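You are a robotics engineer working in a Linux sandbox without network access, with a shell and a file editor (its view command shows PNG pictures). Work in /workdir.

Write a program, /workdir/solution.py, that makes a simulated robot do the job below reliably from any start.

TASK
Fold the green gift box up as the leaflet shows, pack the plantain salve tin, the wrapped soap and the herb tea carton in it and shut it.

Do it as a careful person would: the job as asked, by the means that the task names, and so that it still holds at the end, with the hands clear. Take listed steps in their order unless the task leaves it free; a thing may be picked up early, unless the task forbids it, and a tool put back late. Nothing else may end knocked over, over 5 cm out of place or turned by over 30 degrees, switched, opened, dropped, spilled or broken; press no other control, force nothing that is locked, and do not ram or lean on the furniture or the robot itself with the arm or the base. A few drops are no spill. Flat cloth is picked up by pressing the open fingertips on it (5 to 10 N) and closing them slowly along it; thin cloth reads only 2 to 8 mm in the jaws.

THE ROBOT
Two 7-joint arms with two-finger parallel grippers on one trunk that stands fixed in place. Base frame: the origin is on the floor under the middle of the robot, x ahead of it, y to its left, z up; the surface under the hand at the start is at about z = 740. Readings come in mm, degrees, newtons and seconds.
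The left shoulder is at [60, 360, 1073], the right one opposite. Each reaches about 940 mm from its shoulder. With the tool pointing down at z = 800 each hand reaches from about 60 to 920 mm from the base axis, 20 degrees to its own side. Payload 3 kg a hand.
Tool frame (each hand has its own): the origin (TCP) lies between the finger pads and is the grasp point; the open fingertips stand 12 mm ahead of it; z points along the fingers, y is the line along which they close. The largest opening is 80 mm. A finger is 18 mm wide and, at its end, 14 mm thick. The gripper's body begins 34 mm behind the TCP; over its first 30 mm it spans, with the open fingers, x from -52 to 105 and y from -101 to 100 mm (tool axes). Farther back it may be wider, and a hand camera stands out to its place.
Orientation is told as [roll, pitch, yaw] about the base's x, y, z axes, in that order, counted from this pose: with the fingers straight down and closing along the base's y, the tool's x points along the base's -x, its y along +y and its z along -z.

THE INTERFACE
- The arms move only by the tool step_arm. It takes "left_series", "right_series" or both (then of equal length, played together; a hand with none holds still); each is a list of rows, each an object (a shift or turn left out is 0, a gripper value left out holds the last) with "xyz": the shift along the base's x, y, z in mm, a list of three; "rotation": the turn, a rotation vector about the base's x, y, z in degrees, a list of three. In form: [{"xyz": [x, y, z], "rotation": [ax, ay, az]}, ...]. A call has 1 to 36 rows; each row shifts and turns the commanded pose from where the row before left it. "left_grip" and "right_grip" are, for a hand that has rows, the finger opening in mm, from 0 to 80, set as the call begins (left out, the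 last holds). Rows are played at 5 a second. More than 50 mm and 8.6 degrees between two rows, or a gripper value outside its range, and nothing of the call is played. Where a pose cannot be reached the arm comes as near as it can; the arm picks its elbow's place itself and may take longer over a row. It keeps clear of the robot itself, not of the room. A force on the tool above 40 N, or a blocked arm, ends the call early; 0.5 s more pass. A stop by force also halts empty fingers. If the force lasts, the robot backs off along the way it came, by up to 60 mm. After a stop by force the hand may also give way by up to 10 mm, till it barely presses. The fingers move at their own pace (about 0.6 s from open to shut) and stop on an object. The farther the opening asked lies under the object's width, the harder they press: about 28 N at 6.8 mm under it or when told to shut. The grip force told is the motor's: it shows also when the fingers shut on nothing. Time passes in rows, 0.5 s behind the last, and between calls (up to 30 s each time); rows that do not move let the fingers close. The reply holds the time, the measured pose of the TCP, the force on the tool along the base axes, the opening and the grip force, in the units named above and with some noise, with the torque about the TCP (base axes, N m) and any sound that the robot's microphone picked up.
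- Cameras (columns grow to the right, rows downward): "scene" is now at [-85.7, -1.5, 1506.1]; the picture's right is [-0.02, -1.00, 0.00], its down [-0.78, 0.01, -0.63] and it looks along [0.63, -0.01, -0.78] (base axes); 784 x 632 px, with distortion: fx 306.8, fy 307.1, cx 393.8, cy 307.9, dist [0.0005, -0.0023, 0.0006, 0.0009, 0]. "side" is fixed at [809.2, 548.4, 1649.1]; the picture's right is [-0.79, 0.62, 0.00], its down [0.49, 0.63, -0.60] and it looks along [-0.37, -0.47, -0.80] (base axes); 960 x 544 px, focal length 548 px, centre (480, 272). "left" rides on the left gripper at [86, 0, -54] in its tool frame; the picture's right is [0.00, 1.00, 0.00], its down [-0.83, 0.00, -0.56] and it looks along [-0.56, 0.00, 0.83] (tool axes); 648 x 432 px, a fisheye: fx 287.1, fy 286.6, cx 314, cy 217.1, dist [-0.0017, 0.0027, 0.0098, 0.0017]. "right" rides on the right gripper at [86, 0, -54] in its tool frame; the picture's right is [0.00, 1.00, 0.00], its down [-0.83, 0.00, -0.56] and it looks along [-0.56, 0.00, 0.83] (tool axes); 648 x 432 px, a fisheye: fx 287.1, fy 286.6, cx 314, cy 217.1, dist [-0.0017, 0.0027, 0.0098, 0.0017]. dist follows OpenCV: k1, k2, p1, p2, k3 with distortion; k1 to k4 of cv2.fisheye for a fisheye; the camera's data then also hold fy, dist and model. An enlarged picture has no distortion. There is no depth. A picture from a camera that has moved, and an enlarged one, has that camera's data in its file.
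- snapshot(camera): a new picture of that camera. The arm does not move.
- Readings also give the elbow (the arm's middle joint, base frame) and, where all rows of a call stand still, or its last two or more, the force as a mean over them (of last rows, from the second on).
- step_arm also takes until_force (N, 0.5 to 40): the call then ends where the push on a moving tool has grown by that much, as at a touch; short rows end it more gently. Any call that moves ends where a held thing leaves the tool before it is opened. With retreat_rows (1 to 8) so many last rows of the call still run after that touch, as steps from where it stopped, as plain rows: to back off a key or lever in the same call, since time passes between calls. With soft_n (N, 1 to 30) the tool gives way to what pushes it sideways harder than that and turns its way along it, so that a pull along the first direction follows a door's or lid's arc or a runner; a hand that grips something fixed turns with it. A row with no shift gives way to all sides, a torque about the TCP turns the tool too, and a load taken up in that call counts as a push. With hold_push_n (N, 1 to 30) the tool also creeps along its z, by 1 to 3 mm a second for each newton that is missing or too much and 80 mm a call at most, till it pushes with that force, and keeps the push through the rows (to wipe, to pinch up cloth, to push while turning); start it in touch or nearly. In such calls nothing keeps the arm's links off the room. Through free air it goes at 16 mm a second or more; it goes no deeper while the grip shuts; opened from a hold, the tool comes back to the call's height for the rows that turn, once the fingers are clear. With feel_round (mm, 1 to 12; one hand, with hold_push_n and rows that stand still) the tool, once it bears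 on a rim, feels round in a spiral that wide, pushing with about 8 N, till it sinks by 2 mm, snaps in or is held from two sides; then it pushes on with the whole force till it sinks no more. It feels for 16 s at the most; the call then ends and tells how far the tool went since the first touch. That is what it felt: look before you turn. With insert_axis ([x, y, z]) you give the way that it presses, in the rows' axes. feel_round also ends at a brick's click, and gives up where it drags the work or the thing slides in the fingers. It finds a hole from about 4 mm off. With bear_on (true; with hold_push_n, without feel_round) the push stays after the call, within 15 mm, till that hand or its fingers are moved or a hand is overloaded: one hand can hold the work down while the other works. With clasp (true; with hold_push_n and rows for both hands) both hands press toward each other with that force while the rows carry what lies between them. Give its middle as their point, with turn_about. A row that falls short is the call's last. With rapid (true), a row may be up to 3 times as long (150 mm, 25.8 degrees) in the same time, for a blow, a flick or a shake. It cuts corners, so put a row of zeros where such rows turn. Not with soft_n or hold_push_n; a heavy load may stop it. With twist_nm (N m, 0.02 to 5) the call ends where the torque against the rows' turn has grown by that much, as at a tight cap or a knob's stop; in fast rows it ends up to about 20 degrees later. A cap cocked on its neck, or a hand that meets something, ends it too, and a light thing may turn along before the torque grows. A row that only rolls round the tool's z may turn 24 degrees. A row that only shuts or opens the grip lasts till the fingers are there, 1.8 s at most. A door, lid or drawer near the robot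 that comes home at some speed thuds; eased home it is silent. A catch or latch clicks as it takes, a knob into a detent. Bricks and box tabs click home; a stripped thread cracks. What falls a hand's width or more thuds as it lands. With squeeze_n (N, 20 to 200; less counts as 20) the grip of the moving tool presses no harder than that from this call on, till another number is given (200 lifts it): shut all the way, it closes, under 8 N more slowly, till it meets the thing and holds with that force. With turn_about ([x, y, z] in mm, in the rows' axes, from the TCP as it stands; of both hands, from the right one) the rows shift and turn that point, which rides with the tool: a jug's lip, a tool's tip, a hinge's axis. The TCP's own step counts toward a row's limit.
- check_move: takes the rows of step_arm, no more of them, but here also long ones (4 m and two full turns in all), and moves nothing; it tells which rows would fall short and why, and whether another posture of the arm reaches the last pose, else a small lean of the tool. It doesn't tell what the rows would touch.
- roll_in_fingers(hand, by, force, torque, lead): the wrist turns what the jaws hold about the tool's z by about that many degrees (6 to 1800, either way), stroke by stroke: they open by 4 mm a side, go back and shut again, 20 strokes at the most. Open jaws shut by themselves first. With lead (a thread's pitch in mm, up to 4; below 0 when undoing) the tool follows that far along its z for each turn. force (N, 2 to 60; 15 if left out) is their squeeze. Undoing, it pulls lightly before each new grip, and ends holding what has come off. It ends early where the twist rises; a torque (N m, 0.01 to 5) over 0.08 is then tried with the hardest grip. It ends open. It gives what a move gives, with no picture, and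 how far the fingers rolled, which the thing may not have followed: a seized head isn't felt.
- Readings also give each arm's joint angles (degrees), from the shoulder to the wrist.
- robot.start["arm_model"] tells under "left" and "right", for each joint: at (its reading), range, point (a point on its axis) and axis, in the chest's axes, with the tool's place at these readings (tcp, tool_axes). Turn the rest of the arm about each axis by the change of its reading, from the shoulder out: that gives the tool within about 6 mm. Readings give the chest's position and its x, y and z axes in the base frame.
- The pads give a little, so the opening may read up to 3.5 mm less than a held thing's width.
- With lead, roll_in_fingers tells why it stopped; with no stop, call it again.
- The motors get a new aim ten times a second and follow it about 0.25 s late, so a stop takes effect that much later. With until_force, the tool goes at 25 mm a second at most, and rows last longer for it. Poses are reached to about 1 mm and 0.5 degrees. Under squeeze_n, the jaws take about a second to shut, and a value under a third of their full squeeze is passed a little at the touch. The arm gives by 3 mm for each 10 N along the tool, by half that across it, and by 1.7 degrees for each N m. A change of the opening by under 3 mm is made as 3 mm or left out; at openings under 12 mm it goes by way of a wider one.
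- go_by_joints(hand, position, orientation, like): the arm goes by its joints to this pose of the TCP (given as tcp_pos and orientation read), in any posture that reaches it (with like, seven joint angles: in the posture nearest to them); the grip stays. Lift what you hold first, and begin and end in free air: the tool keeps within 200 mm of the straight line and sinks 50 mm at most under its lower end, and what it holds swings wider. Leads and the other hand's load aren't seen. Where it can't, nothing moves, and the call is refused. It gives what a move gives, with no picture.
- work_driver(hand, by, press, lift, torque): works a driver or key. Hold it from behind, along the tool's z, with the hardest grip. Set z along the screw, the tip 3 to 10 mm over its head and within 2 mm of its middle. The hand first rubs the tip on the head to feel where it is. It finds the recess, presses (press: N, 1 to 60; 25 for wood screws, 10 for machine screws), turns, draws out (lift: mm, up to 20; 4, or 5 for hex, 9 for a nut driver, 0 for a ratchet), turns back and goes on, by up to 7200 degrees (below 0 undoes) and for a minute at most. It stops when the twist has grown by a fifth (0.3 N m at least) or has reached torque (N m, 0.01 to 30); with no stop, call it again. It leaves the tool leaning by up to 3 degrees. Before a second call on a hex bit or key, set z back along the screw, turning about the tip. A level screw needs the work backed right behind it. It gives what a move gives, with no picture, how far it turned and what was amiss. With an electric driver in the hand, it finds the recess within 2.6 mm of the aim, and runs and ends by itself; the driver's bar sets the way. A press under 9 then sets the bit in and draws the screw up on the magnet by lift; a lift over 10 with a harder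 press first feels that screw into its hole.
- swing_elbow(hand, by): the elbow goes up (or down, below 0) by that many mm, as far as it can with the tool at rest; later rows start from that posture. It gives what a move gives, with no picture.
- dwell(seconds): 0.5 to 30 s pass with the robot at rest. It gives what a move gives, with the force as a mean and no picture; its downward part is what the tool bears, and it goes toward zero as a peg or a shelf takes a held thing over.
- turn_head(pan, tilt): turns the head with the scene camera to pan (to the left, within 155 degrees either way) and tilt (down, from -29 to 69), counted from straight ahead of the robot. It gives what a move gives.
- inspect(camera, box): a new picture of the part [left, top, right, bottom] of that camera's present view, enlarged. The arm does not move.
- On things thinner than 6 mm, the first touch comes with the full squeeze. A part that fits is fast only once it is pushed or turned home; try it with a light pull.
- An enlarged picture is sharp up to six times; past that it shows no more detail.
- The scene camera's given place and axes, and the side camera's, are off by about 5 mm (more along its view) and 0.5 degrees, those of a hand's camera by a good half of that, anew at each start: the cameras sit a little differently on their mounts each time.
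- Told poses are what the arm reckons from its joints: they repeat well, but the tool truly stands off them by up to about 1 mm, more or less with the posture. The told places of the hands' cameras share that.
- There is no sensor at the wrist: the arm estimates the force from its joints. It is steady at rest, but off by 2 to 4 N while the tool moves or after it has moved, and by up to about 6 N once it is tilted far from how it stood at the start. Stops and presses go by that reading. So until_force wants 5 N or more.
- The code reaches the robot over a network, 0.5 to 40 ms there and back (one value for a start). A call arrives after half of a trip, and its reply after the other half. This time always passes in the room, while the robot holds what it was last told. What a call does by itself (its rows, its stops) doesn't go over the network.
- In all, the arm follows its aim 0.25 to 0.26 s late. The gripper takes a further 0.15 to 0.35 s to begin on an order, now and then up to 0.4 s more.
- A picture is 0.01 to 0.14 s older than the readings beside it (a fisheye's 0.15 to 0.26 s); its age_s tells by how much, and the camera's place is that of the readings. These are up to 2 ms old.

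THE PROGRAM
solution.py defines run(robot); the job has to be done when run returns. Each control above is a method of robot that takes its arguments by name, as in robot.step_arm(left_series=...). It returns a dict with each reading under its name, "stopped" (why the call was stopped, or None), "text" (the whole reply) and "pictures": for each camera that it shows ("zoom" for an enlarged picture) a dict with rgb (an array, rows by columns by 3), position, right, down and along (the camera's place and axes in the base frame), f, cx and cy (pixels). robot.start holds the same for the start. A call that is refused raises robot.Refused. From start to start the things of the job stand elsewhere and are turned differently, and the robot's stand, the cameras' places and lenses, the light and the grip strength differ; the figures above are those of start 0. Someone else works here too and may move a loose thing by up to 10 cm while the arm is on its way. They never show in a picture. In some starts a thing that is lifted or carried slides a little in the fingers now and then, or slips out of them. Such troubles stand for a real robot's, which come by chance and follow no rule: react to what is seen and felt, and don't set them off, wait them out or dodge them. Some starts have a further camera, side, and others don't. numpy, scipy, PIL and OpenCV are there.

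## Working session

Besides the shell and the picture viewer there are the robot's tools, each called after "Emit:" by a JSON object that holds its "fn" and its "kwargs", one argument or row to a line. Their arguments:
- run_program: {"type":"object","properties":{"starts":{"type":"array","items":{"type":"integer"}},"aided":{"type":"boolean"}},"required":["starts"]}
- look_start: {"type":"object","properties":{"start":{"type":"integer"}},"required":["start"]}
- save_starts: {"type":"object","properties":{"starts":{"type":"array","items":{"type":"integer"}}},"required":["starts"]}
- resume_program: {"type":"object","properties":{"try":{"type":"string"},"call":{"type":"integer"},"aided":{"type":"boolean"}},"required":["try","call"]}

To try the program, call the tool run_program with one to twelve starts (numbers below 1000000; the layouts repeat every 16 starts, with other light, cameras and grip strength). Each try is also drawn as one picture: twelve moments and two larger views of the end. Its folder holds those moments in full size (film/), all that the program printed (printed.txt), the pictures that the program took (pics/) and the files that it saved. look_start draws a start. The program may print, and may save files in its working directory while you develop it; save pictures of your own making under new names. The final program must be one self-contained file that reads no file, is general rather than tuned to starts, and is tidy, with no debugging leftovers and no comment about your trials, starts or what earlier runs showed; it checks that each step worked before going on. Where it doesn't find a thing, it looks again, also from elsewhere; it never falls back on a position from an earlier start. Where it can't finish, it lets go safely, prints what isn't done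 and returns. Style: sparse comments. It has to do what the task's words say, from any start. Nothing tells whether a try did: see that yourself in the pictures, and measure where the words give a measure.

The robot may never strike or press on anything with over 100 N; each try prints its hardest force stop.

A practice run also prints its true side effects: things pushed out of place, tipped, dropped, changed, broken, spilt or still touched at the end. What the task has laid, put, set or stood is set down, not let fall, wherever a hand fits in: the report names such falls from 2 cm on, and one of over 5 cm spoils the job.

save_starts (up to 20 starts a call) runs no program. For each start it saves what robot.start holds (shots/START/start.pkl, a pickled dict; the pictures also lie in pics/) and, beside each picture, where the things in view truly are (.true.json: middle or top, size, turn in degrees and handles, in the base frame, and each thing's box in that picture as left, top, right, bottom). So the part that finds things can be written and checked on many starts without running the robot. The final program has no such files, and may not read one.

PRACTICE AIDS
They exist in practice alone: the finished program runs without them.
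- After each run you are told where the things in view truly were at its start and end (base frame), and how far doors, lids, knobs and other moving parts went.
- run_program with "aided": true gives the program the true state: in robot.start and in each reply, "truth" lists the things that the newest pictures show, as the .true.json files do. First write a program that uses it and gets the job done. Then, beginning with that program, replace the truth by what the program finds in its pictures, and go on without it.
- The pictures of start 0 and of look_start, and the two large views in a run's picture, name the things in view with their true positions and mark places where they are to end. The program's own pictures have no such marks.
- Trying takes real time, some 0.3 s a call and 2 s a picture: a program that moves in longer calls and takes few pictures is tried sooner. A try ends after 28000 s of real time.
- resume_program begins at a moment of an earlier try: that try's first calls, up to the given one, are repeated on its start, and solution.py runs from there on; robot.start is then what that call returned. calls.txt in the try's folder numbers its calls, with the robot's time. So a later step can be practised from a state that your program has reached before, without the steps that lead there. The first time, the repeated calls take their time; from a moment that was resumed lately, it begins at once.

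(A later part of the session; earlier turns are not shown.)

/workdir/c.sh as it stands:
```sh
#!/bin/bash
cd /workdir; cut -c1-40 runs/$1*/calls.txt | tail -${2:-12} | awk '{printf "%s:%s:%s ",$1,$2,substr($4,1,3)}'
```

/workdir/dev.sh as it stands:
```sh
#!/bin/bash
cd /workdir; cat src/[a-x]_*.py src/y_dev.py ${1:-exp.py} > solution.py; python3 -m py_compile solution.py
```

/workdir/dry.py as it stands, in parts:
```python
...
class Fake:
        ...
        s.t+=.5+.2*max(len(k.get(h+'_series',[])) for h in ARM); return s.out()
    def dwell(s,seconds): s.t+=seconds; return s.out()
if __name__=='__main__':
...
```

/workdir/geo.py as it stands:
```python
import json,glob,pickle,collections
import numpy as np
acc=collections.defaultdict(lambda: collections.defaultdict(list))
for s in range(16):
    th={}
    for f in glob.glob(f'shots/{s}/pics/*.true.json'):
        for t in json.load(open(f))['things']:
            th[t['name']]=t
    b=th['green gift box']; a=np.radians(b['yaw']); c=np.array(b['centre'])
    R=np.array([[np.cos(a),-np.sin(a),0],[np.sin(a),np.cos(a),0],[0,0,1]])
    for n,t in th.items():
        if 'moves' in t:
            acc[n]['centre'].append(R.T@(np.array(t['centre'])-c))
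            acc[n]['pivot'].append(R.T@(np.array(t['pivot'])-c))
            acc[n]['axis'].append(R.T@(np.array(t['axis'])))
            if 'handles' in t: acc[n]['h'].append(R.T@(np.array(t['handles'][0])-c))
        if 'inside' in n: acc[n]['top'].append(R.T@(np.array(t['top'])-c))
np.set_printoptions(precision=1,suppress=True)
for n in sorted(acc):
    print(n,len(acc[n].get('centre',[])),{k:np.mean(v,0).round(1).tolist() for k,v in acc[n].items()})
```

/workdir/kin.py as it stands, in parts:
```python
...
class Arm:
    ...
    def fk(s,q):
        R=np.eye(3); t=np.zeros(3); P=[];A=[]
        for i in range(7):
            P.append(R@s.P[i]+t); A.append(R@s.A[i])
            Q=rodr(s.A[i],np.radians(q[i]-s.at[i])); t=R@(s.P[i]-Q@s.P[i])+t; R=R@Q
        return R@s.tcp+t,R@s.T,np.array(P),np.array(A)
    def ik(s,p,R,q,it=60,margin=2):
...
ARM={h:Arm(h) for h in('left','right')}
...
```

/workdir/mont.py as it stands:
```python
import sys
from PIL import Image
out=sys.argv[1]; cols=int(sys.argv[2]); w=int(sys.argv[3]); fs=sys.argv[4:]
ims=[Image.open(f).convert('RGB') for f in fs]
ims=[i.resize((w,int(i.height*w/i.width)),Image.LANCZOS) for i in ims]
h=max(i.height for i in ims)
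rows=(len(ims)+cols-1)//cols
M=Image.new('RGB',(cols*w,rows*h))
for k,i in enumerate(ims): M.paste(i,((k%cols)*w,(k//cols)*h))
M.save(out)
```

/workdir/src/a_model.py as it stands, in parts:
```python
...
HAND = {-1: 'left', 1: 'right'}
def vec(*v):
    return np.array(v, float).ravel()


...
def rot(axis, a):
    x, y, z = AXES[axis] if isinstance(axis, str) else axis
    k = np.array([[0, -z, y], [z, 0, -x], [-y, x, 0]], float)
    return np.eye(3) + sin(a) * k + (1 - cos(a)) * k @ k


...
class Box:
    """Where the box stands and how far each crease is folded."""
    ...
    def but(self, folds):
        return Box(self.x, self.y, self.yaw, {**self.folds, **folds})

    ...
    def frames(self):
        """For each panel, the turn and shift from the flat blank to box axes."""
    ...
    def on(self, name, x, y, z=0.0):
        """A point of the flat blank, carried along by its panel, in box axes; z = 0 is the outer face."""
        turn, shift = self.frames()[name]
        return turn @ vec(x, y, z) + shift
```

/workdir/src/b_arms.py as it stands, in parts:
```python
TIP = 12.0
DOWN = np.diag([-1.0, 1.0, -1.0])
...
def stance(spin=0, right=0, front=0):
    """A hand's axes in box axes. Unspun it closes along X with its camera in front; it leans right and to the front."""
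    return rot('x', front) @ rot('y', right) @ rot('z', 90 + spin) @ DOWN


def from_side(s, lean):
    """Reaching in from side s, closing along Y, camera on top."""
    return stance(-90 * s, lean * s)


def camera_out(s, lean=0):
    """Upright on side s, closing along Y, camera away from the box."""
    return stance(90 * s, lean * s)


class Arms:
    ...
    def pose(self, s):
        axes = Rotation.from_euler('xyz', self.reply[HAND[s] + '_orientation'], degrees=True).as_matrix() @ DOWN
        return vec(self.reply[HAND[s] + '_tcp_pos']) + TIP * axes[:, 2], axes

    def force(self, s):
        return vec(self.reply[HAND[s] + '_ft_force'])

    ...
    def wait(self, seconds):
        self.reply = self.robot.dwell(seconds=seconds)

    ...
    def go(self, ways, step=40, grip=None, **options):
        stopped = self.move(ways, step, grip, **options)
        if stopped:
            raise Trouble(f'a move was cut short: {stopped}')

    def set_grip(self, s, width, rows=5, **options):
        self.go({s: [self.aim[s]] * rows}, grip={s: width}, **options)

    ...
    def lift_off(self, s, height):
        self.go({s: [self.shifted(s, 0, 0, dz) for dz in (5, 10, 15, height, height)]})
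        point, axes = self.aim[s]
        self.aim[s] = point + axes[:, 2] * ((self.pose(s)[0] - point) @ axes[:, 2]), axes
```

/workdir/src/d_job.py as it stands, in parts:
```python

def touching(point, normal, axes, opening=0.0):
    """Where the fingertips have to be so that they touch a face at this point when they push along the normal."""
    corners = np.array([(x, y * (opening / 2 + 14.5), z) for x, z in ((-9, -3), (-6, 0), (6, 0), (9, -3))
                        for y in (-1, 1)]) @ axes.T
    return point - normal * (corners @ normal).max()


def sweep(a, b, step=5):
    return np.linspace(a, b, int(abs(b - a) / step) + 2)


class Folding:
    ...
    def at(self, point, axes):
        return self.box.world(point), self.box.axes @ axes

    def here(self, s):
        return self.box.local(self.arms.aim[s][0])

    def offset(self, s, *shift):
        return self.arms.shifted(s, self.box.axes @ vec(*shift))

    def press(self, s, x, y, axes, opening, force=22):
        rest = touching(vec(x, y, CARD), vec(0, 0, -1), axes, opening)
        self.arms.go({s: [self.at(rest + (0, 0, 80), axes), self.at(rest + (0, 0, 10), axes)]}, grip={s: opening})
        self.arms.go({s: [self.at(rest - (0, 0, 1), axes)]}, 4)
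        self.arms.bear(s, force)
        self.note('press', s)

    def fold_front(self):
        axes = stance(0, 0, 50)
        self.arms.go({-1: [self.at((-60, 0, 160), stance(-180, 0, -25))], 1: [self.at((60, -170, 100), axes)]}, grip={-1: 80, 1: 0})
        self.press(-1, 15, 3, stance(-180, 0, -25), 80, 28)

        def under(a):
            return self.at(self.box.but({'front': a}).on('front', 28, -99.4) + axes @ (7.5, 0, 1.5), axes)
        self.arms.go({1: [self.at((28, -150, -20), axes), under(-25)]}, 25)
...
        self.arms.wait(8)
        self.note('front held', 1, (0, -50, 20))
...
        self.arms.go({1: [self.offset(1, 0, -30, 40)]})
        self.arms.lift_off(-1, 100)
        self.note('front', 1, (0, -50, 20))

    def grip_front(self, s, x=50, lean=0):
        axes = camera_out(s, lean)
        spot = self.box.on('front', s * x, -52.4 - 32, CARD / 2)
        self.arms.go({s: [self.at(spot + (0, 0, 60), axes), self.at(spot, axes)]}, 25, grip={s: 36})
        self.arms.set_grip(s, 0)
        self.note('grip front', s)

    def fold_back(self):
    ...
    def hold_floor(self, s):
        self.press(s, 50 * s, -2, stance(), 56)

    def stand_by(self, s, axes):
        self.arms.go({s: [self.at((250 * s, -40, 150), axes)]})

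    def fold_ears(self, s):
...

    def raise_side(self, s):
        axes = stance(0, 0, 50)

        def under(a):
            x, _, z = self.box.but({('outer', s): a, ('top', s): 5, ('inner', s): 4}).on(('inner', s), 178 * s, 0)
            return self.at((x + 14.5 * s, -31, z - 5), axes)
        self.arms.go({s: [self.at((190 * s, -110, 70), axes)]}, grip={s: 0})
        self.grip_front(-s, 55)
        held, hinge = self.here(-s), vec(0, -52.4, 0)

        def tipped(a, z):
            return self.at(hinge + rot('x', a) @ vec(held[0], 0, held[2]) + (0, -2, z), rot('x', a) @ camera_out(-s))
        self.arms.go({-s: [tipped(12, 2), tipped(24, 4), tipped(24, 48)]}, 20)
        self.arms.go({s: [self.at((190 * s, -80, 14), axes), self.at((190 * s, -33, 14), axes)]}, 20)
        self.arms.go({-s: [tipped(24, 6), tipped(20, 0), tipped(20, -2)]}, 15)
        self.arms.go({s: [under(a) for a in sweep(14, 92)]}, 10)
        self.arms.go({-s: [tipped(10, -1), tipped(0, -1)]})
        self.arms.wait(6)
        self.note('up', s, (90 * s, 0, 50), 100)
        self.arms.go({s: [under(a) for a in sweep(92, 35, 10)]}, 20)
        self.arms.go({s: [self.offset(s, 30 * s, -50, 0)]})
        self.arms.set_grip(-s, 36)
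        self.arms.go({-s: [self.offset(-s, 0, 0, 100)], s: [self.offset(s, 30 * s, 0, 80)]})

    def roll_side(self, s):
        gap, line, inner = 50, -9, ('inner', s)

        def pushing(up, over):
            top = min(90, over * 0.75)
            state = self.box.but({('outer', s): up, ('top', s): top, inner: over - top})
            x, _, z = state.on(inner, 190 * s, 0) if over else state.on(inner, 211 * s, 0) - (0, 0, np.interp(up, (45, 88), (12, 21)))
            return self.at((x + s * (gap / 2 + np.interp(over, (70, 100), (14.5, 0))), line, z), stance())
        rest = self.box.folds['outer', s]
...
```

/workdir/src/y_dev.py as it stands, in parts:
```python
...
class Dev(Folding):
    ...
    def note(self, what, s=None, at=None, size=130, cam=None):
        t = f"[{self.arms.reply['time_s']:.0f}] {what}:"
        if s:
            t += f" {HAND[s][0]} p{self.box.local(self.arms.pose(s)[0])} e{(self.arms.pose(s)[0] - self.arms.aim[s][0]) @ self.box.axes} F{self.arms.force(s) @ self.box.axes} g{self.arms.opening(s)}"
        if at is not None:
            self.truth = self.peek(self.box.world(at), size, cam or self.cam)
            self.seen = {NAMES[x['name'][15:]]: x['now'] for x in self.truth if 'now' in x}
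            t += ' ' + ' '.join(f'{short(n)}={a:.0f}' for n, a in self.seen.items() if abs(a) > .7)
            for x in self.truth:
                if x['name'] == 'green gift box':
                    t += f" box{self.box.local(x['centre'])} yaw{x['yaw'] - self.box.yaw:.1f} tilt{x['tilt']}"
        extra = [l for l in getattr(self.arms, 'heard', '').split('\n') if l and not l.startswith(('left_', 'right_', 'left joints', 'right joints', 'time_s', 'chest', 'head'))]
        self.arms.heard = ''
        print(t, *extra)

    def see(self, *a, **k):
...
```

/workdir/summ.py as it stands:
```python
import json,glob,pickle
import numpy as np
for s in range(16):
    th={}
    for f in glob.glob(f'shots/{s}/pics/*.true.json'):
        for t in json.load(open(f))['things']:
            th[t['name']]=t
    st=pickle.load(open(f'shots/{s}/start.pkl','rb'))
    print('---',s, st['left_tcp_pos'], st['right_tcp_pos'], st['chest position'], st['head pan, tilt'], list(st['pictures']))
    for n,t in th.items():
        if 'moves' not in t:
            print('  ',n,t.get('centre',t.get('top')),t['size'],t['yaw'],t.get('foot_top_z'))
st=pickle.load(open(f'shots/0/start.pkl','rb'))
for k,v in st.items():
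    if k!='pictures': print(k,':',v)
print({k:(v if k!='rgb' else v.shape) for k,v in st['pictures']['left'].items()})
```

```bash
cd /workdir && cat > t2.py <<'E'
from t1 import *
rng=np.random.default_rng(0)
def best(s,p,T,n=40):
    a=ARM[HAND[s]]; out=[]
    for i in range(n):
        q=a.at+rng.normal(size=7)*[30,30,40,15,80,40,50]; q=np.clip(q,a.lim[:,0]+5,a.lim[:,1]-5)
        q,e=a.ik(p-12*T[:,2],T,q,it=60)
        if e<.5:
            x,X,P,Ax=a.fk(q); J=np.r_[np.cross(Ax,x-P).T/300,Ax.T]
            out.append((np.minimum(q-a.lim[:,0],a.lim[:,1]-q).min(),np.linalg.svd(J)[1][-1],q,P[3]))
    out=[o for o in out if o[3][2]>950]
    if not out: return 'none'
    m,sv,q,el=max(out,key=lambda o:min(o[0],20)+o[1]*100)
    return f'm{m:.0f} sv{sv:.2f} {q} elbow{el}'
if __name__=='__main__':
  for x in (260,340,420):
    for y in (-30,80):
        for lean in (30,50):
            print(x,y,lean,best(1,vec(x,y,730),rot('z',-90)@stance(180,0,lean)))
  for x in (340,420,520):
    for y,z in ((-190,755),(-105,822)):
        print('raise',x,y,best(1,vec(x,y,z),rot('z',-90)@stance(180,0,50)))
E
python3 t2.py; grep -n "edge" geo.py summ.py ortho.py | head
```

```text
260 -30 30 m23 sv0.48 [ -10.   56.   63.  151. -117.   71.  -34.] elbow[ 351. -337. 1219.]
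260 -30 50 m25 sv0.47 [  31.   36.   39.  149. -110.   70.  -11.] elbow[ 236. -192. 1291.]
260 80 30 m40 sv0.54 [   8.   59.   60.  134. -107.   70.  -37.] elbow[ 338. -250. 1203.]
260 80 50 m42 sv0.53 [  33.   47.   45.  132. -106.   76.  -22.] elbow[ 258. -165. 1244.]
340 -30 30 m21 sv0.50 [ -29.   78.   67.  148. -129.   84.  -55.] elbow[ 373. -446. 1106.]
340 -30 50 m29 sv0.50 [  20.   37.   38.  145. -119.   66.  -18.] elbow[ 270. -228. 1286.]
340 80 30 m33 sv0.55 [  -3.   66.   63.  129. -113.   73.  -48.] elbow[ 367. -301. 1167.]
340 80 50 m45 sv0.54 [  23.   49.   44.  129. -113.   73.  -28.] elbow[ 291. -197. 1237.]
420 -30 30 m40 sv0.34 [   8.   36.   33.  134. -112.   37.  -41.] elbow[ 294. -282. 1287.]
420 -30 50 m30 sv0.52 [ -10.   56.   54.  141. -134.   77.  -36.] elbow[ 356. -345. 1211.]
420 80 30 m52 sv0.41 [  14.   47.   39.  121. -101.   46.  -50.] elbow[ 313. -243. 1243.]
420 80 50 m41 sv0.56 [   9.   57.   50.  124. -123.   75.  -38.] elbow[ 340. -250. 1200.]
raise 340 -190 m9 sv0.40 [  29.   18.   14.  165. -136.   55.   -2.] elbow[ 201. -258. 1349.]
raise 340 -105 m13 sv0.37 [  24.    6.   29.  161. -115.   45.  -18.] elbow[ 138. -280. 1380.]
raise 420 -190 m17 sv0.43 [  -5.   24.   33.  157. -145.   55.  -15.] elbow[ 257. -332. 1332.]
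raise 420 -105 m21 sv0.40 [  -5.   15.   46.  153. -124.   47.  -26.] elbow[ 202. -313. 1363.]
raise 520 -190 m15 sv0.44 [ -26.   37.   43.  144. -149.   52.  -33.] elbow[ 299. -413. 1289.]
raise 520 -105 m27 sv0.49 [ -42.   55.   70.  144. -137.   68.  -57.] elbow[ 315. -487. 1233.]
```

```bash
cd /workdir && python3 - <<'E'
s=open('src/b_arms.py').read()
s=s.replace('''    def set_grip(''','''    def swing(self, s, pose, like):
        """Goes by the joints, into the posture nearest to like (given for the right arm)."""
        point, axes = pose
        self.reply = self.robot.go_by_joints(
            hand=HAND[s], position=(point - TIP * axes[:, 2]).tolist(), like=(vec(like) * (s, 1, s, 1, s, 1, s)).tolist(),
            orientation=Rotation.from_matrix(axes @ DOWN).as_euler('xyz', degrees=True).tolist())
        self.aim[s] = self.pose(s) if self.reply['stopped'] else pose

    def set_grip(''')
open('src/b_arms.py','w').write(s)
s=open('src/d_job.py').read()
i=s.index('    def fold_front'); k=s.index('    def grip_front')
s=s[:i]+'''    def rest(self, *sides):
        """Takes the hands out of the head camera's way."""
        homes = {s: (vec(480, -400 * s, 980), DOWN) for s in sides or HAND}
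        self.arms.go({s: [(vec(*self.arms.aim[s][0][:2], max(self.arms.aim[s][0][2], 880)), self.arms.aim[s][1]), home]
                      for s, home in homes.items()})
        for s, home in homes.items():
            self.arms.swing(s, home, UPRIGHT)
            self.note('home', s)

    def fold_front(self):
        axes = stance(180, 0, 52)
        ready = self.at((28, -130, 170), axes)
        self.arms.swing(1, ready, LEANING_IN)
        self.note('ready', 1)
        self.arms.go({-1: [self.at((-180, 40, 160), stance(-180, 0, -25))], 1: [self.at((28, -150, 20), axes)]}, grip={-1: 80, 1: 0})
        self.press(-1, 15, 3, stance(-180, 0, -25), 80, 28)

        def under(a):
            return self.at(self.box.but({'front': a}).on('front', 28, -99.4) + axes @ (-7.5, 0, 1.5), axes)
        self.arms.go({1: [self.at((28, -150, -20), axes), under(-25)]}, 25)
        self.arms.go({1: [under(a) for a in sweep(-25, 147)]}, 6)
        self.arms.wait(8)
        self.note('front held', 1, (0, -50, 20))
        self.arms.go({1: [under(a) for a in sweep(147, 70, 10)]}, 10)
        self.arms.go({1: [self.offset(1, 0, -30, 10)]})
        self.arms.lift_off(-1, 100)
        self.arms.go({-1: [self.offset(-1, -200, 0, 60)]})
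        self.rest(-1)
        self.arms.go({1: [ready]})
        self.arms.swing(1, (vec(480, -400, 980), DOWN), UPRIGHT)
        self.note('front', 1, (0, -50, 20))

'''+s[k:]
s=s.replace("\ndef touching","\nUPRIGHT = (0, -15, 0, 142, 0, 52, 0)\nLEANING_IN = (25, 20, 35, 140, -115, 65, -15)\n\n\ndef touching",1)
i=s.index('    def raise_side'); k=s.index('    def roll_side')
s=s[:i]+'''    def raise_side(self, s):
        axes, inner = from_side(s, 72), ('inner', s)

        def under(a):
            state = self.box.but({('outer', s): a, ('top', s): 6, inner: 4})
            return touching(state.on(inner, 190 * s, -36), state.frames()[inner][0][:, 2], axes)
        height = under(25)[2]
        self.arms.go({s: [self.at((260 * s, -36, 110), axes), self.at((250 * s, -36, height), axes)]}, grip={s: 0})
        self.grip_front(-s, 45)
        held, hinge = self.here(-s), vec(0, -52.4, 0)

        def tipped(a, z):
            return self.at(hinge + rot('x', a) @ vec(held[0], 0, held[2]) + (0, -1, z), rot('x', a) @ camera_out(-s))
        self.arms.go({-s: [tipped(12, 2), tipped(12, height + 45)]}, 20)
        self.arms.go({s: [self.at((194 * s, -36, height), axes)]}, 20)
        self.arms.go({-s: [tipped(12, height + 10)]}, 15)
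        self.arms.go({-s: [tipped(12, -2)], s: [self.at(under(25), axes)]}, 10)
        self.note('down', s, (90 * s, 0, 50), 100)
        self.arms.go({s: [self.at(under(a), axes) for a in sweep(25, 91)]}, 10)
        self.arms.go({-s: [tipped(0, -1)]})
        self.arms.wait(6)
        self.note('up', s, (90 * s, 0, 50), 100)
        self.arms.go({s: [self.at(under(a), axes) for a in sweep(91, 32, 10)]}, 20)
        self.arms.go({s: [self.offset(s, 70 * s, 0, 0)]})
        self.arms.set_grip(-s, 36)
        self.arms.go({-s: [self.offset(-s, 0, 0, 70), self.offset(-s, -170 * s, 0, 110)]})

'''+s[k:]
open('src/d_job.py','w').write(s)
s=open('src/y_dev.py').read()
s=s.replace('''        if at is not None:''','''            if at is None: t += f" q{vec(self.arms.reply[HAND[s] + '_joint angles']).round().astype(int)}"
        if at is not None:''')
open('src/y_dev.py','w').write(s)
s=open('dry.py').read()
s=s.replace("    def dwell(",'''    def go_by_joints(s,hand,position,orientation,like):
        s.P[hand]=[np.array(position),Ro.from_euler('xyz',orientation,degrees=True).as_matrix()@D]
        s.q[hand],e=ARM[hand].ik(*s.P[hand],like,it=200); s.t+=3
        if e>1: print('swing fails',hand,position,s.q[hand])
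        return s.out()
    def dwell(''')
open('dry.py','w').write(s)
E
cat > exp.py <<'E'
def run(robot):
    j=Dev(robot,Box(573,-11,-89)); A=j.arms; j.cam='scene'
    j.rest(); j.fold_front()
    j.see(); j.stand_by(-1,camera_out(-1))
    j.fold_back()
    A.lift_off(-1,120); j.rest(); j.see()
    for s in (1,-1):
        j.stand_by(-s,stance()); j.stand_by(s,from_side(s,47))
        j.hold_floor(-s); j.fold_ears(s); A.lift_off(-s,90); j.stand_by(-s,stance()); j.rest(); j.see()
    j.stand_by(-1,camera_out(-1))
    j.raise_side(1); j.rest(); j.see()
    j.stand_by(-1,camera_out(-1))
    j.roll_side(1)
    j.see()
E
./dev.sh; python3 dry.py -v | head -20
```

```text
home {'left': array([ -2., -15.,  -3., 148.,  -1.,  47.,  -5.]), 'right': array([  6., -16., -11., 148.,  -4.,  47.,  -2.])}
home {'left': array([ -2., -15.,  -3., 148.,  -1.,  47.,  -5.]), 'right': array([ -2., -15.,  -3., 148.,  -1.,  47.,  -5.])}
ready {'left': array([ -2., -15.,  -3., 148.,  -1.,  47.,  -5.]), 'right': array([  13.,    3.,   32.,  147., -107.,   37.,  -39.])}
press {'left': array([  21.,   57.,   16.,   79.,   -0.,   66., -147.]), 'right': array([  20.,   30.,   29.,  142., -124.,   56.,  -22.])}
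front held {'left': array([  21.,   57.,   16.,   79.,   -0.,   66., -147.]), 'right': array([  19.,   36.,   19.,  124., -129.,   44.,  -30.])}
home {'left': array([ -2., -15.,  -3., 148.,  -1.,  47.,  -5.]), 'right': array([  22.,   26.,   22.,  138., -124.,   48.,  -25.])}
front {'left': array([ -2., -15.,  -3., 148.,  -1.,  47.,  -5.]), 'right': array([ -2., -15.,  -3., 148.,  -1.,  47.,  -5.])}
grip front {'left': array([ 32.,  34.,   6., 125.,  -9.,  21., -44.]), 'right': array([-10.,  69.,   6.,  64.,  66.,  98.,  46.])}
press {'left': array([ 37.,  41.,  -3., 111.,   4.,  29.,  32.]), 'right': array([-2., 71.,  9., 64., 70., 90., 45.])}
press {'left': array([  3.,  34.,  14., 128.,  -1.,  17., -73.]), 'right': array([-2., 74.,  9., 60., 70., 90., 46.])}
back 145 {'left': array([  3.,  34.,  14., 128.,  -1.,  17., -73.]), 'right': array([  0.,  42.,   8., 113.,  72.,  73.,  27.])}
back held {'left': array([  3.,  34.,  14., 128.,  -1.,  17., -73.]), 'right': array([  3.,  42.,   7., 114.,  71.,  67.,  27.])}
home {'left': array([ -2., -15.,  -3., 148.,  -1.,  47.,  -5.]), 'right': array([ -3., -15.,  -2., 148.,  -1.,  47.,  -5.])}
home {'left': array([ -2., -15.,  -3., 148.,  -1.,  47.,  -5.]), 'right': array([ -2., -15.,  -3., 148.,  -1.,  47.,  -5.])}
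press {'left': array([ 23.,  40.,   8., 113., -12.,  28.,  41.]), 'right': array([  1.,  12.,  -3., 135.,  61.,  57.,  40.])}
ears in {'left': array([ 23.,  40.,   8., 113., -12.,  28.,  41.]), 'right': array([ 11.,  39.,   9., 118.,  80.,  40.,  35.])}
home {'left': array([ -2., -15.,  -3., 148.,  -1.,  47.,  -5.]), 'right': array([ -1., -15.,  -5., 148.,  -2.,  47.,  -4.])}
home {'left': array([ -2., -15.,  -3., 148.,  -1.,  47.,  -5.]), 'right': array([ -2., -15.,  -3., 148.,  -1.,  47.,  -5.])}
press {'left': array([  3.,  10.,  -2., 138.,  65.,  54.,  41.]), 'right': array([ 22.,  39.,   7., 115., -10.,  27.,  36.])}
ears in {'left': array([ 13.,  39.,  10., 117.,  84.,  37.,  35.]), 'right': array([ 22.,  39.,   7., 115., -10.,  27.,  36.])}
```

Emit:
{"fn": "resume_program", "kwargs": {
  "try": "017_start15",
  "call": 11,
  "aided": true
}}

```text
start 15: the program crashed; ended at 169 s after 74 calls; force stops 1, the hardest at 40 N; side effects: gift is still touched; picture: runs/030_start15/film.png
truly, at the start (base frame, mm): green gift box middle [611.0, -10.0, 741.0], turned -89.0 degrees; plantain salve tin middle [721.0, 208.0, 749.0], turned -94.0 degrees; green gift box inside top [615.0, -10.0, 743.0], turned -89.0 degrees; wrapped soap middle [591.0, 286.0, 749.0], turned 25.0 degrees; herb tea carton middle [736.0, -393.0, 749.0], turned -177.0 degrees; green gift box right front ear middle [534.0, -125.0, 741.0], turned to -0.0 degrees (shut 90.0, open 0.0); green gift box right wall top middle [614.0, -164.0, 741.0], turned to 0.0 degrees (shut 90.0, open 0.0); green gift box right outer wall middle [613.0, -132.0, 741.0], turned to -0.0 degrees (shut 90.0, open 0.0); green gift box right inner wall middle [615.0, -195.0,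 741.0], turned to 0.0 degrees (shut 90.0, open 0.0); green gift box front wall middle [530.0, -12.0, 741.0], turned to -0.0 degrees (shut 90.0, open 0.0); green gift box left inner wall middle [607.0, 175.0, 741.0], turned to 0.0 degrees (shut 90.0, open 0.0); green gift box left front ear middle [529.0, 101.0, 741.0], turned to -0.0 degrees (shut 90.0, open 0.0); green gift box right back ear middle [693.0, -122.0, 741.0], turned to 0.0 degrees (shut 90.0, open 0.0); green gift box left wall top middle [608.0, 143.0, 741.0], turned to 0.0 degrees (shut 90.0, open 0.0); green gift box left outer wall middle [608.0, 112.0, 741.0], turned to -0.0 degrees (shut 90.0, open 0.0); green gift box back wall middle [692.0, -9.0, 741.0], turned to -0.0 degrees (shut 90.0, open 0.0)
truly, at the end (base frame, mm): green gift box middle [565.0, -11.0, 741.0], turned -90.0 degrees; plantain salve tin middle [721.0, 208.0, 749.0], turned -94.0 degrees; green gift box inside top [569.0, -11.0, 743.0], turned -90.0 degrees; wrapped soap middle [591.0, 286.0, 749.0], turned 25.0 degrees; herb tea carton middle [736.0, -393.0, 749.0], turned -177.0 degrees; green gift box right front ear middle [496.0, -121.0, 766.0], turned to -28.0 degrees (shut 90.0, open 0.0); green gift box left outer wall middle [566.0, 111.0, 742.0], turned to 0.0 degrees (shut 90.0, open 0.0); green gift box front wall middle [507.0, -11.0, 769.0], turned to 79.1 degrees (shut 90.0, open 0.0); green gift box back wall middle [619.0, -12.0, 770.0], turned to 86.3 degrees (shut 90.0, open 0.0); green gift box left back ear middle [623.0, 101.0, 768.0], turned to -9.2 degrees (shut 90.0, open 0.0); green gift box left front ear middle [498.0, 99.0, 766.0], turned to -26.4 degrees (shut 90.0, open 0.0); green gift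 box right outer wall middle [564.0, -133.0, 742.0], turned to 0.0 degrees (shut 90.0, open 0.0); green gift box right wall top middle [564.0, -165.0, 742.0], turned to 0.0 degrees (shut 90.0, open 0.0); green gift box left wall top middle [566.0, 143.0, 742.0], turned to -0.1 degrees (shut 90.0, open 0.0); green gift box right inner wall middle [564.0, -196.0, 742.0], turned to -0.0 degrees (shut 90.0, open 0.0); green gift box lid middle [621.0, -12.0, 849.0], turned to 3.9 degrees (shut 90.0, open 0.0)
truly, parts that move: green gift box right front ear turns from 90 (shut) to 0 (open) degrees: -0 at the start, -54.5 to -0 on the way, -28 at the end; green gift box right wall top turns from 90 (shut) to 0 (open) degrees: 0 at the start, 0 to 0.1 on the way, 0 at the end; green gift box right outer wall turns from 90 (shut) to 0 (open) degrees: -0 at the start, -0 to 0.5 on the way, 0 at the end; green gift box right inner wall turns from 90 (shut) to 0 (open) degrees: 0 at the start, 0 to 0 on the way, -0 at the end; green gift box front wall turns from 90 (shut) to 0 (open) degrees: -0 at the start, -0 to 153.7 on the way, 79.1 at the end; green gift box left inner wall turns from 90 (shut) to 0 (open) degrees: 0 at the start, 0 to 0.2 on the way, 0.1 at the end; green gift box left front ear turns from 90 (shut) to 0 (open) degrees: -0 at the start, -54.5 to -0 on the way, -26.4 at the end; green gift box right back ear turns from 90 (shut) to 0 (open) degrees: 0 at the start, -22.5 to 70.9 on the way, 33.4 at the end
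-27 front=90 box[-0.1 -5.   2. ] yaw0.0 tilt0
  see Box(567.6,-11.3,-89.5) front=90 feL=-27 feR=-27 res 0.7
[82] grip front: l p[-31.3 -52.2  33.7] e[-1.3  0.   0.2] F[-0.1 -0.5  0.4] g3.0 q[ 26  32  10 122 -11  27 -45]
[99] press: l p[-30.1  -0.3   3.3] e[-0.1  2.7  1.3] F[-4.1 -2.6 21.7] g79.9 q[ 37  40  -3 111   4  28  32]
  see Box(569.3,-10.2,-89.6) front=90 back=39 lid=6 feL=-26 feR~-27 wingR=8 res 0.9
[117] press: l p[-188.2   -0.9    4.1] e[-0.2 -0.9  1.3] F[-5.1 -6.4 27. ] g68.1 q[  2  34  15 129  -3  17 -72]
[122] back 145: r p[ 91.6 -18.2  64.3] e[ 1.6 -1.2  1.1] F[-2.6  0.1  7.2] g0.0 wingR=12 feR=-21 beR=-3 beL=-3 feL=-26 lid=14 box[ 0.7 -4.3  2. ] yaw-0.4 tilt0
[132] back held: r p[ 91.2 -21.6  43.4] e[1.2 0.  4. ] F[-1.9 -0.1 15.1] g0.0 wingR=36 beR=-22 feR=-43 beL=-22 box[ 0.7 -4.3  2. ] yaw-0.4 tilt0
  see Box(564.8,-11.0,-90.2) front~73 back~146 lid~11 feL~-26 beL=-22 feR=-43 beR=-22 wingR=36 res 0.9
  see Box(564.0,-11.9,-90.6) front~72 back~87 lid~4 feL=-26 beL=-9 feR~-43 beR=-9 wingR=19 res 0.8
[146] home: l p[-410.5  -88.6  240.3] e[0.4 0.  0.3] F[ 0.3 -0.6  0.7] g68.1 q[ -5 -15   0 148   0  47  -5]
[147] home: r p[388.8 -79.9 239.1] e[-0.3 -0.2 -0.9] F[ 1.1 -0.4  0.1] g0.0 q[ -5 -15   0 148   0  47  -5]
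  see Box(564.0,-12.0,-90.3) front~74 back~87 lid~3 feL=-26 beL~-9 feR=-28 beR=-9 wingR=19 res 0.7
[159] press: l p[-49.2  -1.4   3.3] e[0.8 0.6 1.3] F[-3.4 -6.7 21.8] g55.9 q[ 23  39   9 114 -13  27  41]
Traceback (most recent call last):
  File "solution.py", line 503, in run
    j.hold_floor(-s); j.fold_ears(s); A.lift_off(-s,90); j.stand_by(-s,stance()); j.rest(); j.see()
                      ~~~~~~~~~~~^^^
  File "solution.py", line 354, in fold_ears
    self.arms.go({s: [self.at((160 * s, -60, low + 3), axes), round_crease(-1, a1, 14.5, 64), round_crease(-1, a1, 14.5)]}, 20, grip={s: 0})
    ~~~~~~~~~~~~^^^^^^^^^^^^^^^^^^^^^^^^^^^^^^^^^^^^^^^^^^^^^^^^^^^^^^^^^^^^^^^^^^^^^^^^^^^^^^^^^^^^^^^^^^^^^^^^^^^^^^^^^^^^^^^^^^^^^^^^^^^^
  File "solution.py", line 199, in go
    raise Trouble(f'a move was cut short: {stopped}')
<run_path>.Trouble: a move was cut short: stopped in row 8 (left hand): the force on the tool passed its limit at 40 N (the readings are from after the stop); the commanded pose is now the measured one
```

```bash
cd /workdir && head -7 runs/030*/printed.txt | cut -c1-200; ./c.sh 030 90; python3 mont.py v/a.png 3 560 $(ls runs/030*/pics/*zoom.png | sed -n '7,9p;13p') $(ls runs/030*/film/* | tail -3 | head -2)
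```

```text
[16] home: l p[-412.2  -85.8  239.9] e[ 0.3 -0.  -0.1] F[ 0.6 -0.   1.7] g0.0 q[ -5 -15   0 148   0  47  -5]
[17] home: r p[386.9 -99.9 240.5] e[-0.4 -0.1  0.5] F[-0.5 -0.6 -2.1] g0.0 q[ -3 -15  -2 148  -1  47  -5]
[20] ready: r p[  27.9 -130.8  169.3] e[-0.1 -0.8 -0.7] F[ 1.6  3.1 -2.8] g0.0 q[   5    3   41  147 -107   37  -39]
[31] press: l p[14.4  3.3  6.5] e[-0.6  0.3  2. ] F[-2.3  3.  28.4] g79.5 q[  19   56   19   80   -3   65 -145]
[49] front held: r p[ 26.8 -20.1  23.5] e[-1.2 -2.9  2. ] F[ 3.5 -8.   7.1] g0.0 front=154 feR=-54 feL=-54 box[0. 0. 1.] yaw0.0 tilt0
[64] home: l p[-413.   -85.9  240. ] e[-0.4 -0.1  0. ] F[1.2 0.9 0.3] g79.5 q[ -5 -15   0 148   0  47  -6]
[69] front: r p[387.2 -99.8 240.1] e[-0.1  0.   0.1] F[-0.3 -0.9 -1.6] g0.0 feR=-27 feL=-27 front=90 box[-0.1 -5.   2. ] yaw0.0 tilt0
1:3.1:ste 2:4.2:ste 3:5.4:ste 4:7.1:ste 5:7.1:sna 6:7.1:ins 7:8.8:ste 8:8.9:ins 9:10.4:ste 10:10.4:ins 11:11.7:ste 12:15.2:ste 13:16.0:go_ 14:16.7:go_ 15:19.9:go_ 16:26.2:ste 17:28.3:ste 18:29.4:ste 19:31.3:ste 20:32.8:ste 21:40.6:ste 22:49.1:dwe 23:49.1:sna 24:49.1:ins 25:51.5:ste 26:52.2:ste 27:54.1:ste 28:56.6:ste 29:62.9:ste 30:64.5:go_ 31:65.8:ste 32:69.0:go_ 33:69.0:ins 34:69.0:ins 35:69.0:sna 36:69.1:ins 37:72.5:ste 38:76.6:ste 39:79.7:ste 40:81.7:ste 41:84.6:ste 42:86.1:ste 43:88.8:ste 44:90.9:ste 45:91.8:ste 46:95.6:ste 47:96.7:ste 48:98.6:ste 49:98.6:ins 50:98.6:ins 51:101.3:ste 52:105.8:dwe 53:108.3:ste 54:110.0:ste 55:113.7:ste 56:114.8:ste 57:116.7:ste 58:122.1:ste 59:122.1:ins 60:124.0:ste 61:132.5:dwe 62:132.5:ins 63:132.6:ins 64:132.6:ins 65:136.2:ste 66:137.9:ste 67:137.9:ins 68:137.9:ins 69:140.1:ste 70:145.1:ste 71:146.2:go_ 72:147.0:go_ 73:147.0:ins 74:147.1:ins 75:149.5:ste 76:153.2:ste 77:156.1:ste 78:157.2:ste 79:159.1:ste 80:160.4:ste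 81:162.1:ste 82:163.8:ste 83:165.8:ste 84:166.9:ste 85:169.2:ste 
```

View /workdir/v/a.png

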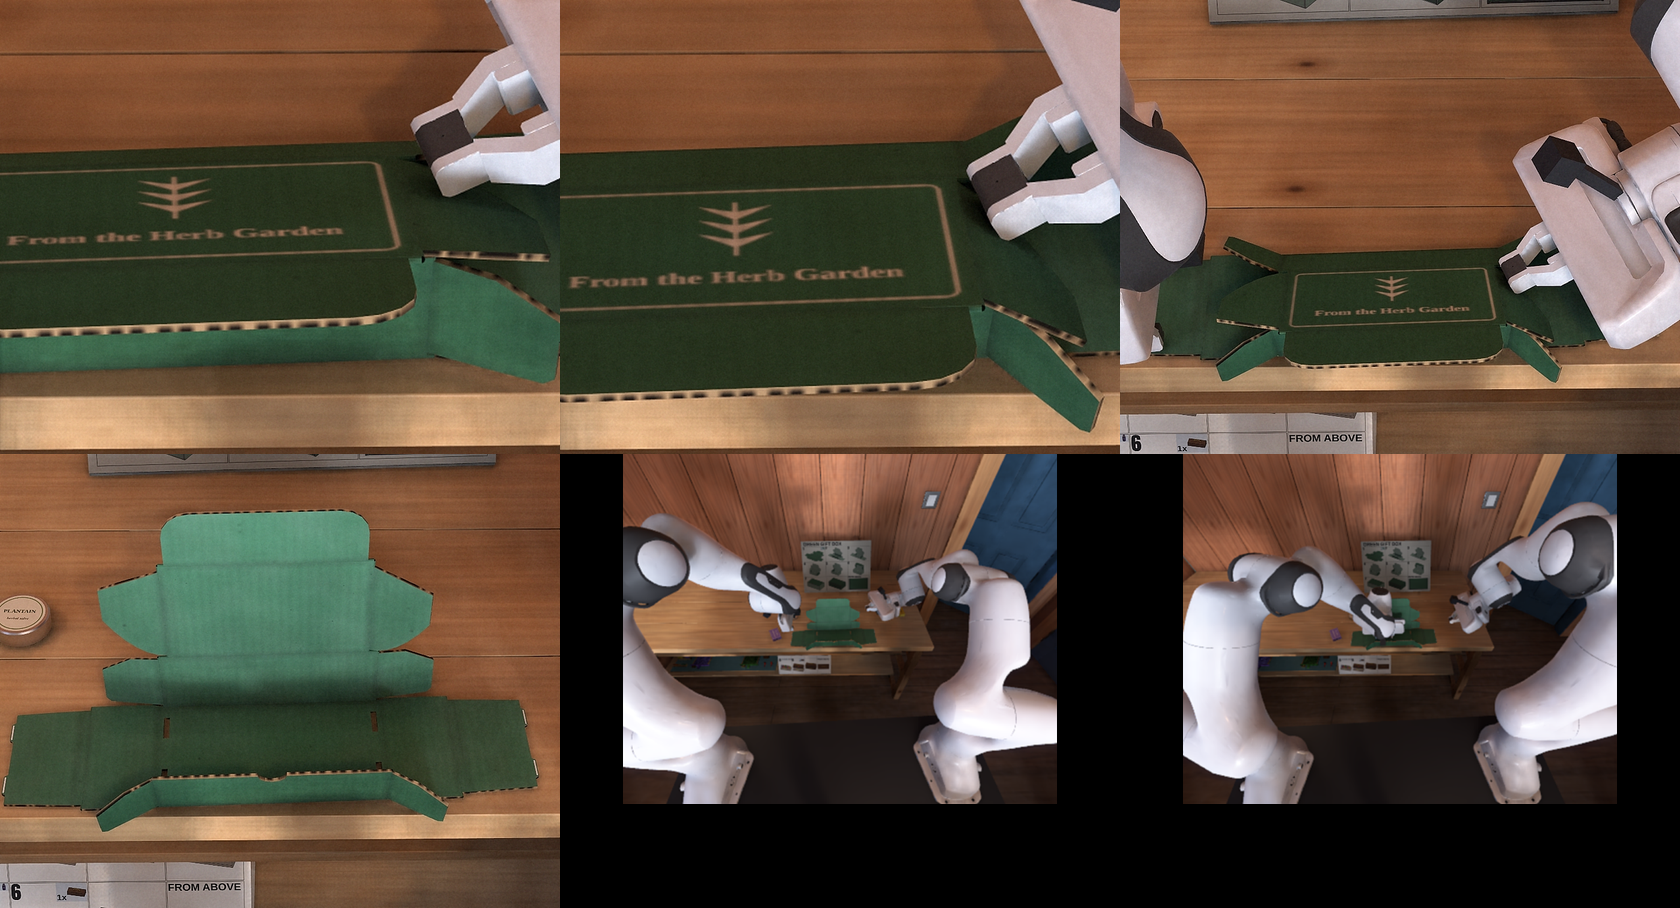

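```bash
cd /workdir && ls runs/030*/film; python3 -c "
from PIL import Image
im=Image.open('runs/030_start15/film.png'); print(im.size); im.crop((0,600,1280,1000)).save('v/a.png')"
```

```text
00_10s.png
01_26s.png
02_41s.png
03_49s.png
04_63s.png
05_77s.png
06_96s.png
07_108s.png
08_122s.png
09_140s.png
10_159s.png
11_169s.png
(1280, 1000)
```

View /workdir/v/a.png

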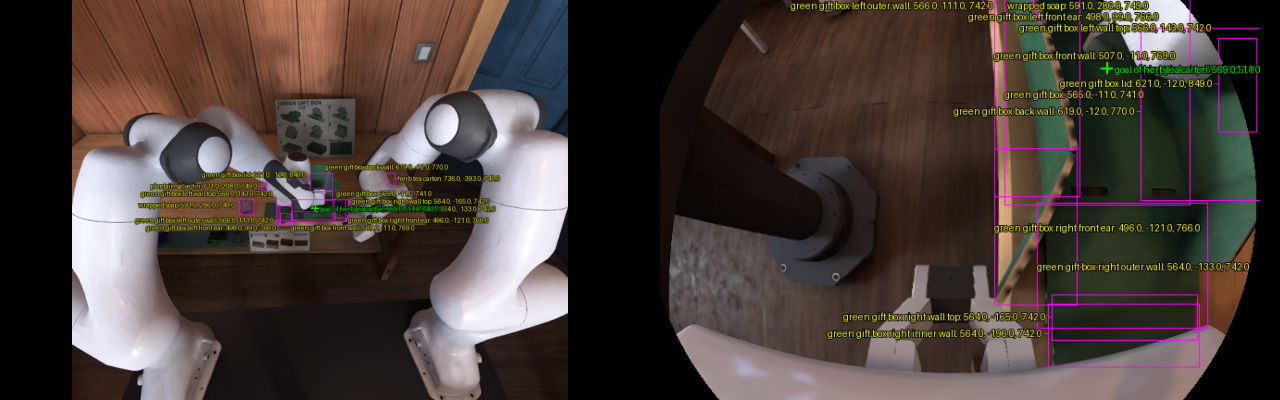

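```bash
cd /workdir && cat > exp.py <<'E'
def run(robot):
    j=Dev(robot,Box(564.0,-12.0,-90.3).but({'front':74,'back':87,('front ear',-1):-26,('front ear',1):-28,('back ear',1):-9,('back ear',-1):-9})); A=j.arms; j.cam='scene'
    go=A.move
    def spy(*a,**k):
        r=go(*a,**k); print('   ',A.force(-1),A.force(1),j.here(1),r); return r
    A.move=spy
    for s in (1,-1):
        j.stand_by(-s,stance()); j.stand_by(s,from_side(s,47))
        j.hold_floor(-s)
        try: j.fold_ears(s)
        except Trouble:
            print(A.reply['text']); j.note('x',1,(50,-50,100),250); j.note('x',1,(50,-50,100),250,'side'); raise
        A.move=go
        A.lift_off(-s,90); j.stand_by(-s,stance()); j.rest(); j.see()
    j.stand_by(-1,camera_out(-1))
    j.raise_side(1); j.rest(); j.see()
    j.stand_by(-1,camera_out(-1))
    j.roll_side(1)
    j.see()
E
sed -i "/self.note('home', s)/d" src/d_job.py; ./dev.sh; python3 dry.py | tail -3
```

```text
    [0. 0. 0.] [0. 0. 0.] [76.  0. 11.] None
    [0. 0. 0.] [0. 0. 0.] [190.  -0.  90.] None
time 190.00000000000003
```

Emit:
{"fn": "resume_program", "kwargs": {
  "try": "030_start15",
  "call": 74,
  "aided": true
}}

```text
start 15: the program ran to its end; ended at 334 s after 106 calls; force stops 0; side effects: none; picture: runs/031_start15/film.png
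truly, at the start (base frame, mm): green gift box middle [611.0, -10.0, 741.0], turned -89.0 degrees; plantain salve tin middle [721.0, 208.0, 749.0], turned -94.0 degrees; green gift box inside top [615.0, -10.0, 743.0], turned -89.0 degrees; wrapped soap middle [591.0, 286.0, 749.0], turned 25.0 degrees; herb tea carton middle [736.0, -393.0, 749.0], turned -177.0 degrees; green gift box right front ear middle [534.0, -125.0, 741.0], turned to -0.0 degrees (shut 90.0, open 0.0); green gift box right wall top middle [614.0, -164.0, 741.0], turned to 0.0 degrees (shut 90.0, open 0.0); green gift box right outer wall middle [613.0, -132.0, 741.0], turned to -0.0 degrees (shut 90.0, open 0.0); green gift box right inner wall middle [615.0, -195.0, 741.0], turned to 0.0 degrees (shut 90.0, open 0.0); green gift box front wall middle [530.0, -12.0, 741.0], turned to -0.0 degrees (shut 90.0, open 0.0); green gift box left inner wall middle [607.0, 175.0, 741.0], turned to 0.0 degrees (shut 90.0, open 0.0); green gift box left front ear middle [529.0, 101.0, 741.0], turned to -0.0 degrees (shut 90.0, open 0.0); green gift box right back ear middle [693.0, -122.0, 741.0], turned to 0.0 degrees (shut 90.0, open 0.0); green gift box left wall top middle [608.0, 143.0, 741.0], turned to 0.0 degrees (shut 90.0, open 0.0); green gift box left outer wall middle [608.0, 112.0, 741.0], turned to -0.0 degrees (shut 90.0, open 0.0); green gift box back wall middle [692.0, -9.0, 741.0], turned to -0.0 degrees (shut 90.0, open 0.0)
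truly, at the end (base frame, mm): green gift box middle [555.0, -15.0, 741.0], turned -94.0 degrees; plantain salve tin middle [721.0, 208.0, 749.0], turned -94.0 degrees; green gift box inside top [559.0, -16.0, 743.0], turned -94.0 degrees; wrapped soap middle [591.0, 286.0, 749.0], turned 25.0 degrees; herb tea carton middle [736.0, -393.0, 749.0], turned -177.0 degrees; green gift box right wall top middle [546.0, -144.0, 790.0], turned to 33.0 degrees (shut 90.0, open 0.0); green gift box right inner wall middle [548.0, -120.0, 806.0], turned to 67.0 degrees (shut 90.0, open 0.0); green gift box right lid wing middle [613.0, -114.0, 850.0], turned to 53.0 degrees (shut 90.0, open 0.0); green gift box left inner wall middle [568.0, 169.0, 742.0], turned to 0.1 degrees (shut 90.0, open 0.0); green gift box left wall top middle [566.0, 138.0, 742.0], turned to -0.1 degrees (shut 90.0, open 0.0); green gift box left front ear middle [531.0, 78.0, 769.0], turned to 84.9 degrees (shut 90.0, open 0.0); green gift box left lid wing middle [643.0, 81.0, 846.0], turned to 0.1 degrees (shut 90.0, open 0.0); green gift box right outer wall middle [547.0, -126.0, 764.0], turned to 51.9 degrees (shut 90.0, open 0.0); green gift box left outer wall middle [563.0, 106.0, 742.0], turned to 0.4 degrees (shut 90.0, open 0.0); green gift box right back ear middle [587.0, -110.0, 774.0], turned to 84.8 degrees (shut 90.0, open 0.0); green gift box right front ear middle [519.0, -103.0, 769.0], turned to 89.2 degrees (shut 90.0, open 0.0)
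truly, parts that move: green gift box right front ear turns from 90 (shut) to 0 (open) degrees: -0 at the start, -54.5 to 150.9 on the way, 89.2 at the end; green gift box right wall top turns from 90 (shut) to 0 (open) degrees: 0 at the start, 0 to 67.8 on the way, 33 at the end; green gift box right outer wall turns from 90 (shut) to 0 (open) degrees: -0 at the start, -0 to 90.6 on the way, 51.9 at the end; green gift box right inner wall turns from 90 (shut) to 0 (open) degrees: 0 at the start, 0 to 114 on the way, 67 at the end; green gift box front wall turns from 90 (shut) to 0 (open) degrees: -0 at the start, -0 to 153.7 on the way, 89.4 at the end; green gift box left inner wall turns from 90 (shut) to 0 (open) degrees: 0 at the start, 0 to 0.2 on the way, 0.1 at the end; green gift box left front ear turns from 90 (shut) to 0 (open) degrees: -0 at the start, -54.5 to 143.7 on the way, 84.9 at the end; green gift box right back ear turns from 90 (shut) to 0 (open) degrees: 0 at the start, -22.5 to 145.9 on the way, 84.8 at the end
-2.4  0.7 -1.7] g0.0 innerR=5 front=78 feL=85 topR=6 outerR=25 feR=89 beL=88 beR=70 back=81 box[ 0.2 -0.9  2. ] yaw0.5 tilt0
[278] up: r p[ 88.1 -36.   98.5] e[ 0.8 -0.   0.5] F[-1.2  1.3 -1. ] g0.0 innerR=5 front=90 topR=6 feL=85 feR=90 outerR=90 beR=90 beL=88 wingR=94 back=69 box[-0.8 -0.9  1. ] yaw0.5 tilt0
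  see Box(557.9,-12.8,-91.5) front~89 back~71 lid~2 feL=85 beL~-9 feR=89 beR=86 wingR=53 outerR=50 res 0.8
[303] grip front: l p[-59.5 -52.1  33.1] e[ 0.5  0.6 -0.4] F[ 1.  -0.7  1.9] g3.0 q[ 17  30  16 131  10  15 -70]
[304] holding: l p[-59.1 -51.4  33.3] e[0.9 1.  4.8] F[ 1.6 -2.9 11.2] g3.0 feL=85 front=90 innerR=1 beL=88 topR=1 outerR=50 back=71 feR=89 box[-0.8  1.1  2. ] yaw0.5 tilt0
[309] up: r p[138.5  -9.9  98. ] e[ 0.2 -0.9 -0.2] F[ 2.5 -0.   0.4] g50.3 feL=85 innerR=4 front=90 topR=4 outerR=86 wingR=53 feR=89 beL=88 beR=88 box[-0.8  1.1  2. ] yaw0.5 tilt0
[311] over 50: r p[103.7  -9.5  86.3] e[ 0.9 -0.5  0.5] F[ 3.8 -0.4  1.6] g50.0 feL=85 topR=36 innerR=13 front=90 outerR=90 feR=90 beR=93 wingR=53 beL=88 box[-0.8  1.1  1. ] yaw0.5 tilt0
[313] over 90: r p[83.9 -9.2 62.9] e[ 1.2 -0.2  1. ] F[3.4 0.3 3.1] g50.0 topR=68 innerR=22 feL=85 outerR=90 feR=90 front=90 beR=102 wingR=53 beL=88 box[-0.8  1.1  1. ] yaw0.5 tilt0
[315] over 125: r p[82.9 -9.5 41.7] e[ 0.1 -0.5  1.5] F[-0.2 -0.2  3.1] g50.7 topR=54 innerR=73 outerR=90 feR=90 feL=85 beR=95 front=90 beL=88 wingR=53 box[-0.8  1.1  1. ] yaw0.5 tilt0
[318] over 140: r p[78.5 -9.7 34.6] e[-0.  -0.7  0.3] F[-0.9 -0.7  1.3] g35.1 innerR=88 topR=51 outerR=88 feR=89 feL=85 beR=89 front=90 beL=88 wingR=53 back=70 box[-0.8  1.1  1. ] yaw0.5 tilt0
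[321] over 155: r p[82.1 -9.5 30.8] e[-0.9 -0.5  1.5] F[-5.8  0.   3.7] g27.8 innerR=107 outerR=89 topR=41 feR=89 feL=85 beR=89 front=90 beL=88 wingR=53 back=70 box[0.2 1.1 1. ] yaw-0.5 tilt0
[323] over 168: r p[83.6 -9.3 30.2] e[-3.4 -0.3  3.6] F[-8.7 -2.2  7.3] g25.2 innerR=112 outerR=89 topR=40 feR=89 feL=85 beR=89 front=90 beL=88 wingR=53 back=71 box[1.2 1.1 1. ] yaw-0.5 tilt0
[329] pinched: r p[87.1 -8.7 29.2] e[-2.9  0.3  7.2] F[-7.  -4.1 15.6] g23.3 innerR=114 outerR=90 topR=41 feR=89 feL=85 beR=89 front=89 beL=88 wingR=53 back=72 box[4.2 1.2 1. ] yaw0.5 tilt0
[334] free: r p[259.6  -9.4 151.8] e[-0.4 -0.4 -0.2] F[-0.4  0.1 -2.2] g49.6 topR=33 innerR=67 wingR=53 feL=85 outerR=52 beR=85 feR=89 box[ 2.3 -2.9  1. ] yaw-2.5 tilt0
  see Box(555.0,-15.5,-94.0) front~89 back~74 lid~2 feL=85 beL~-9 feR=89 beR=85 wingR=53 outerR=52 topR=33 innerR=67 res 0.5
```

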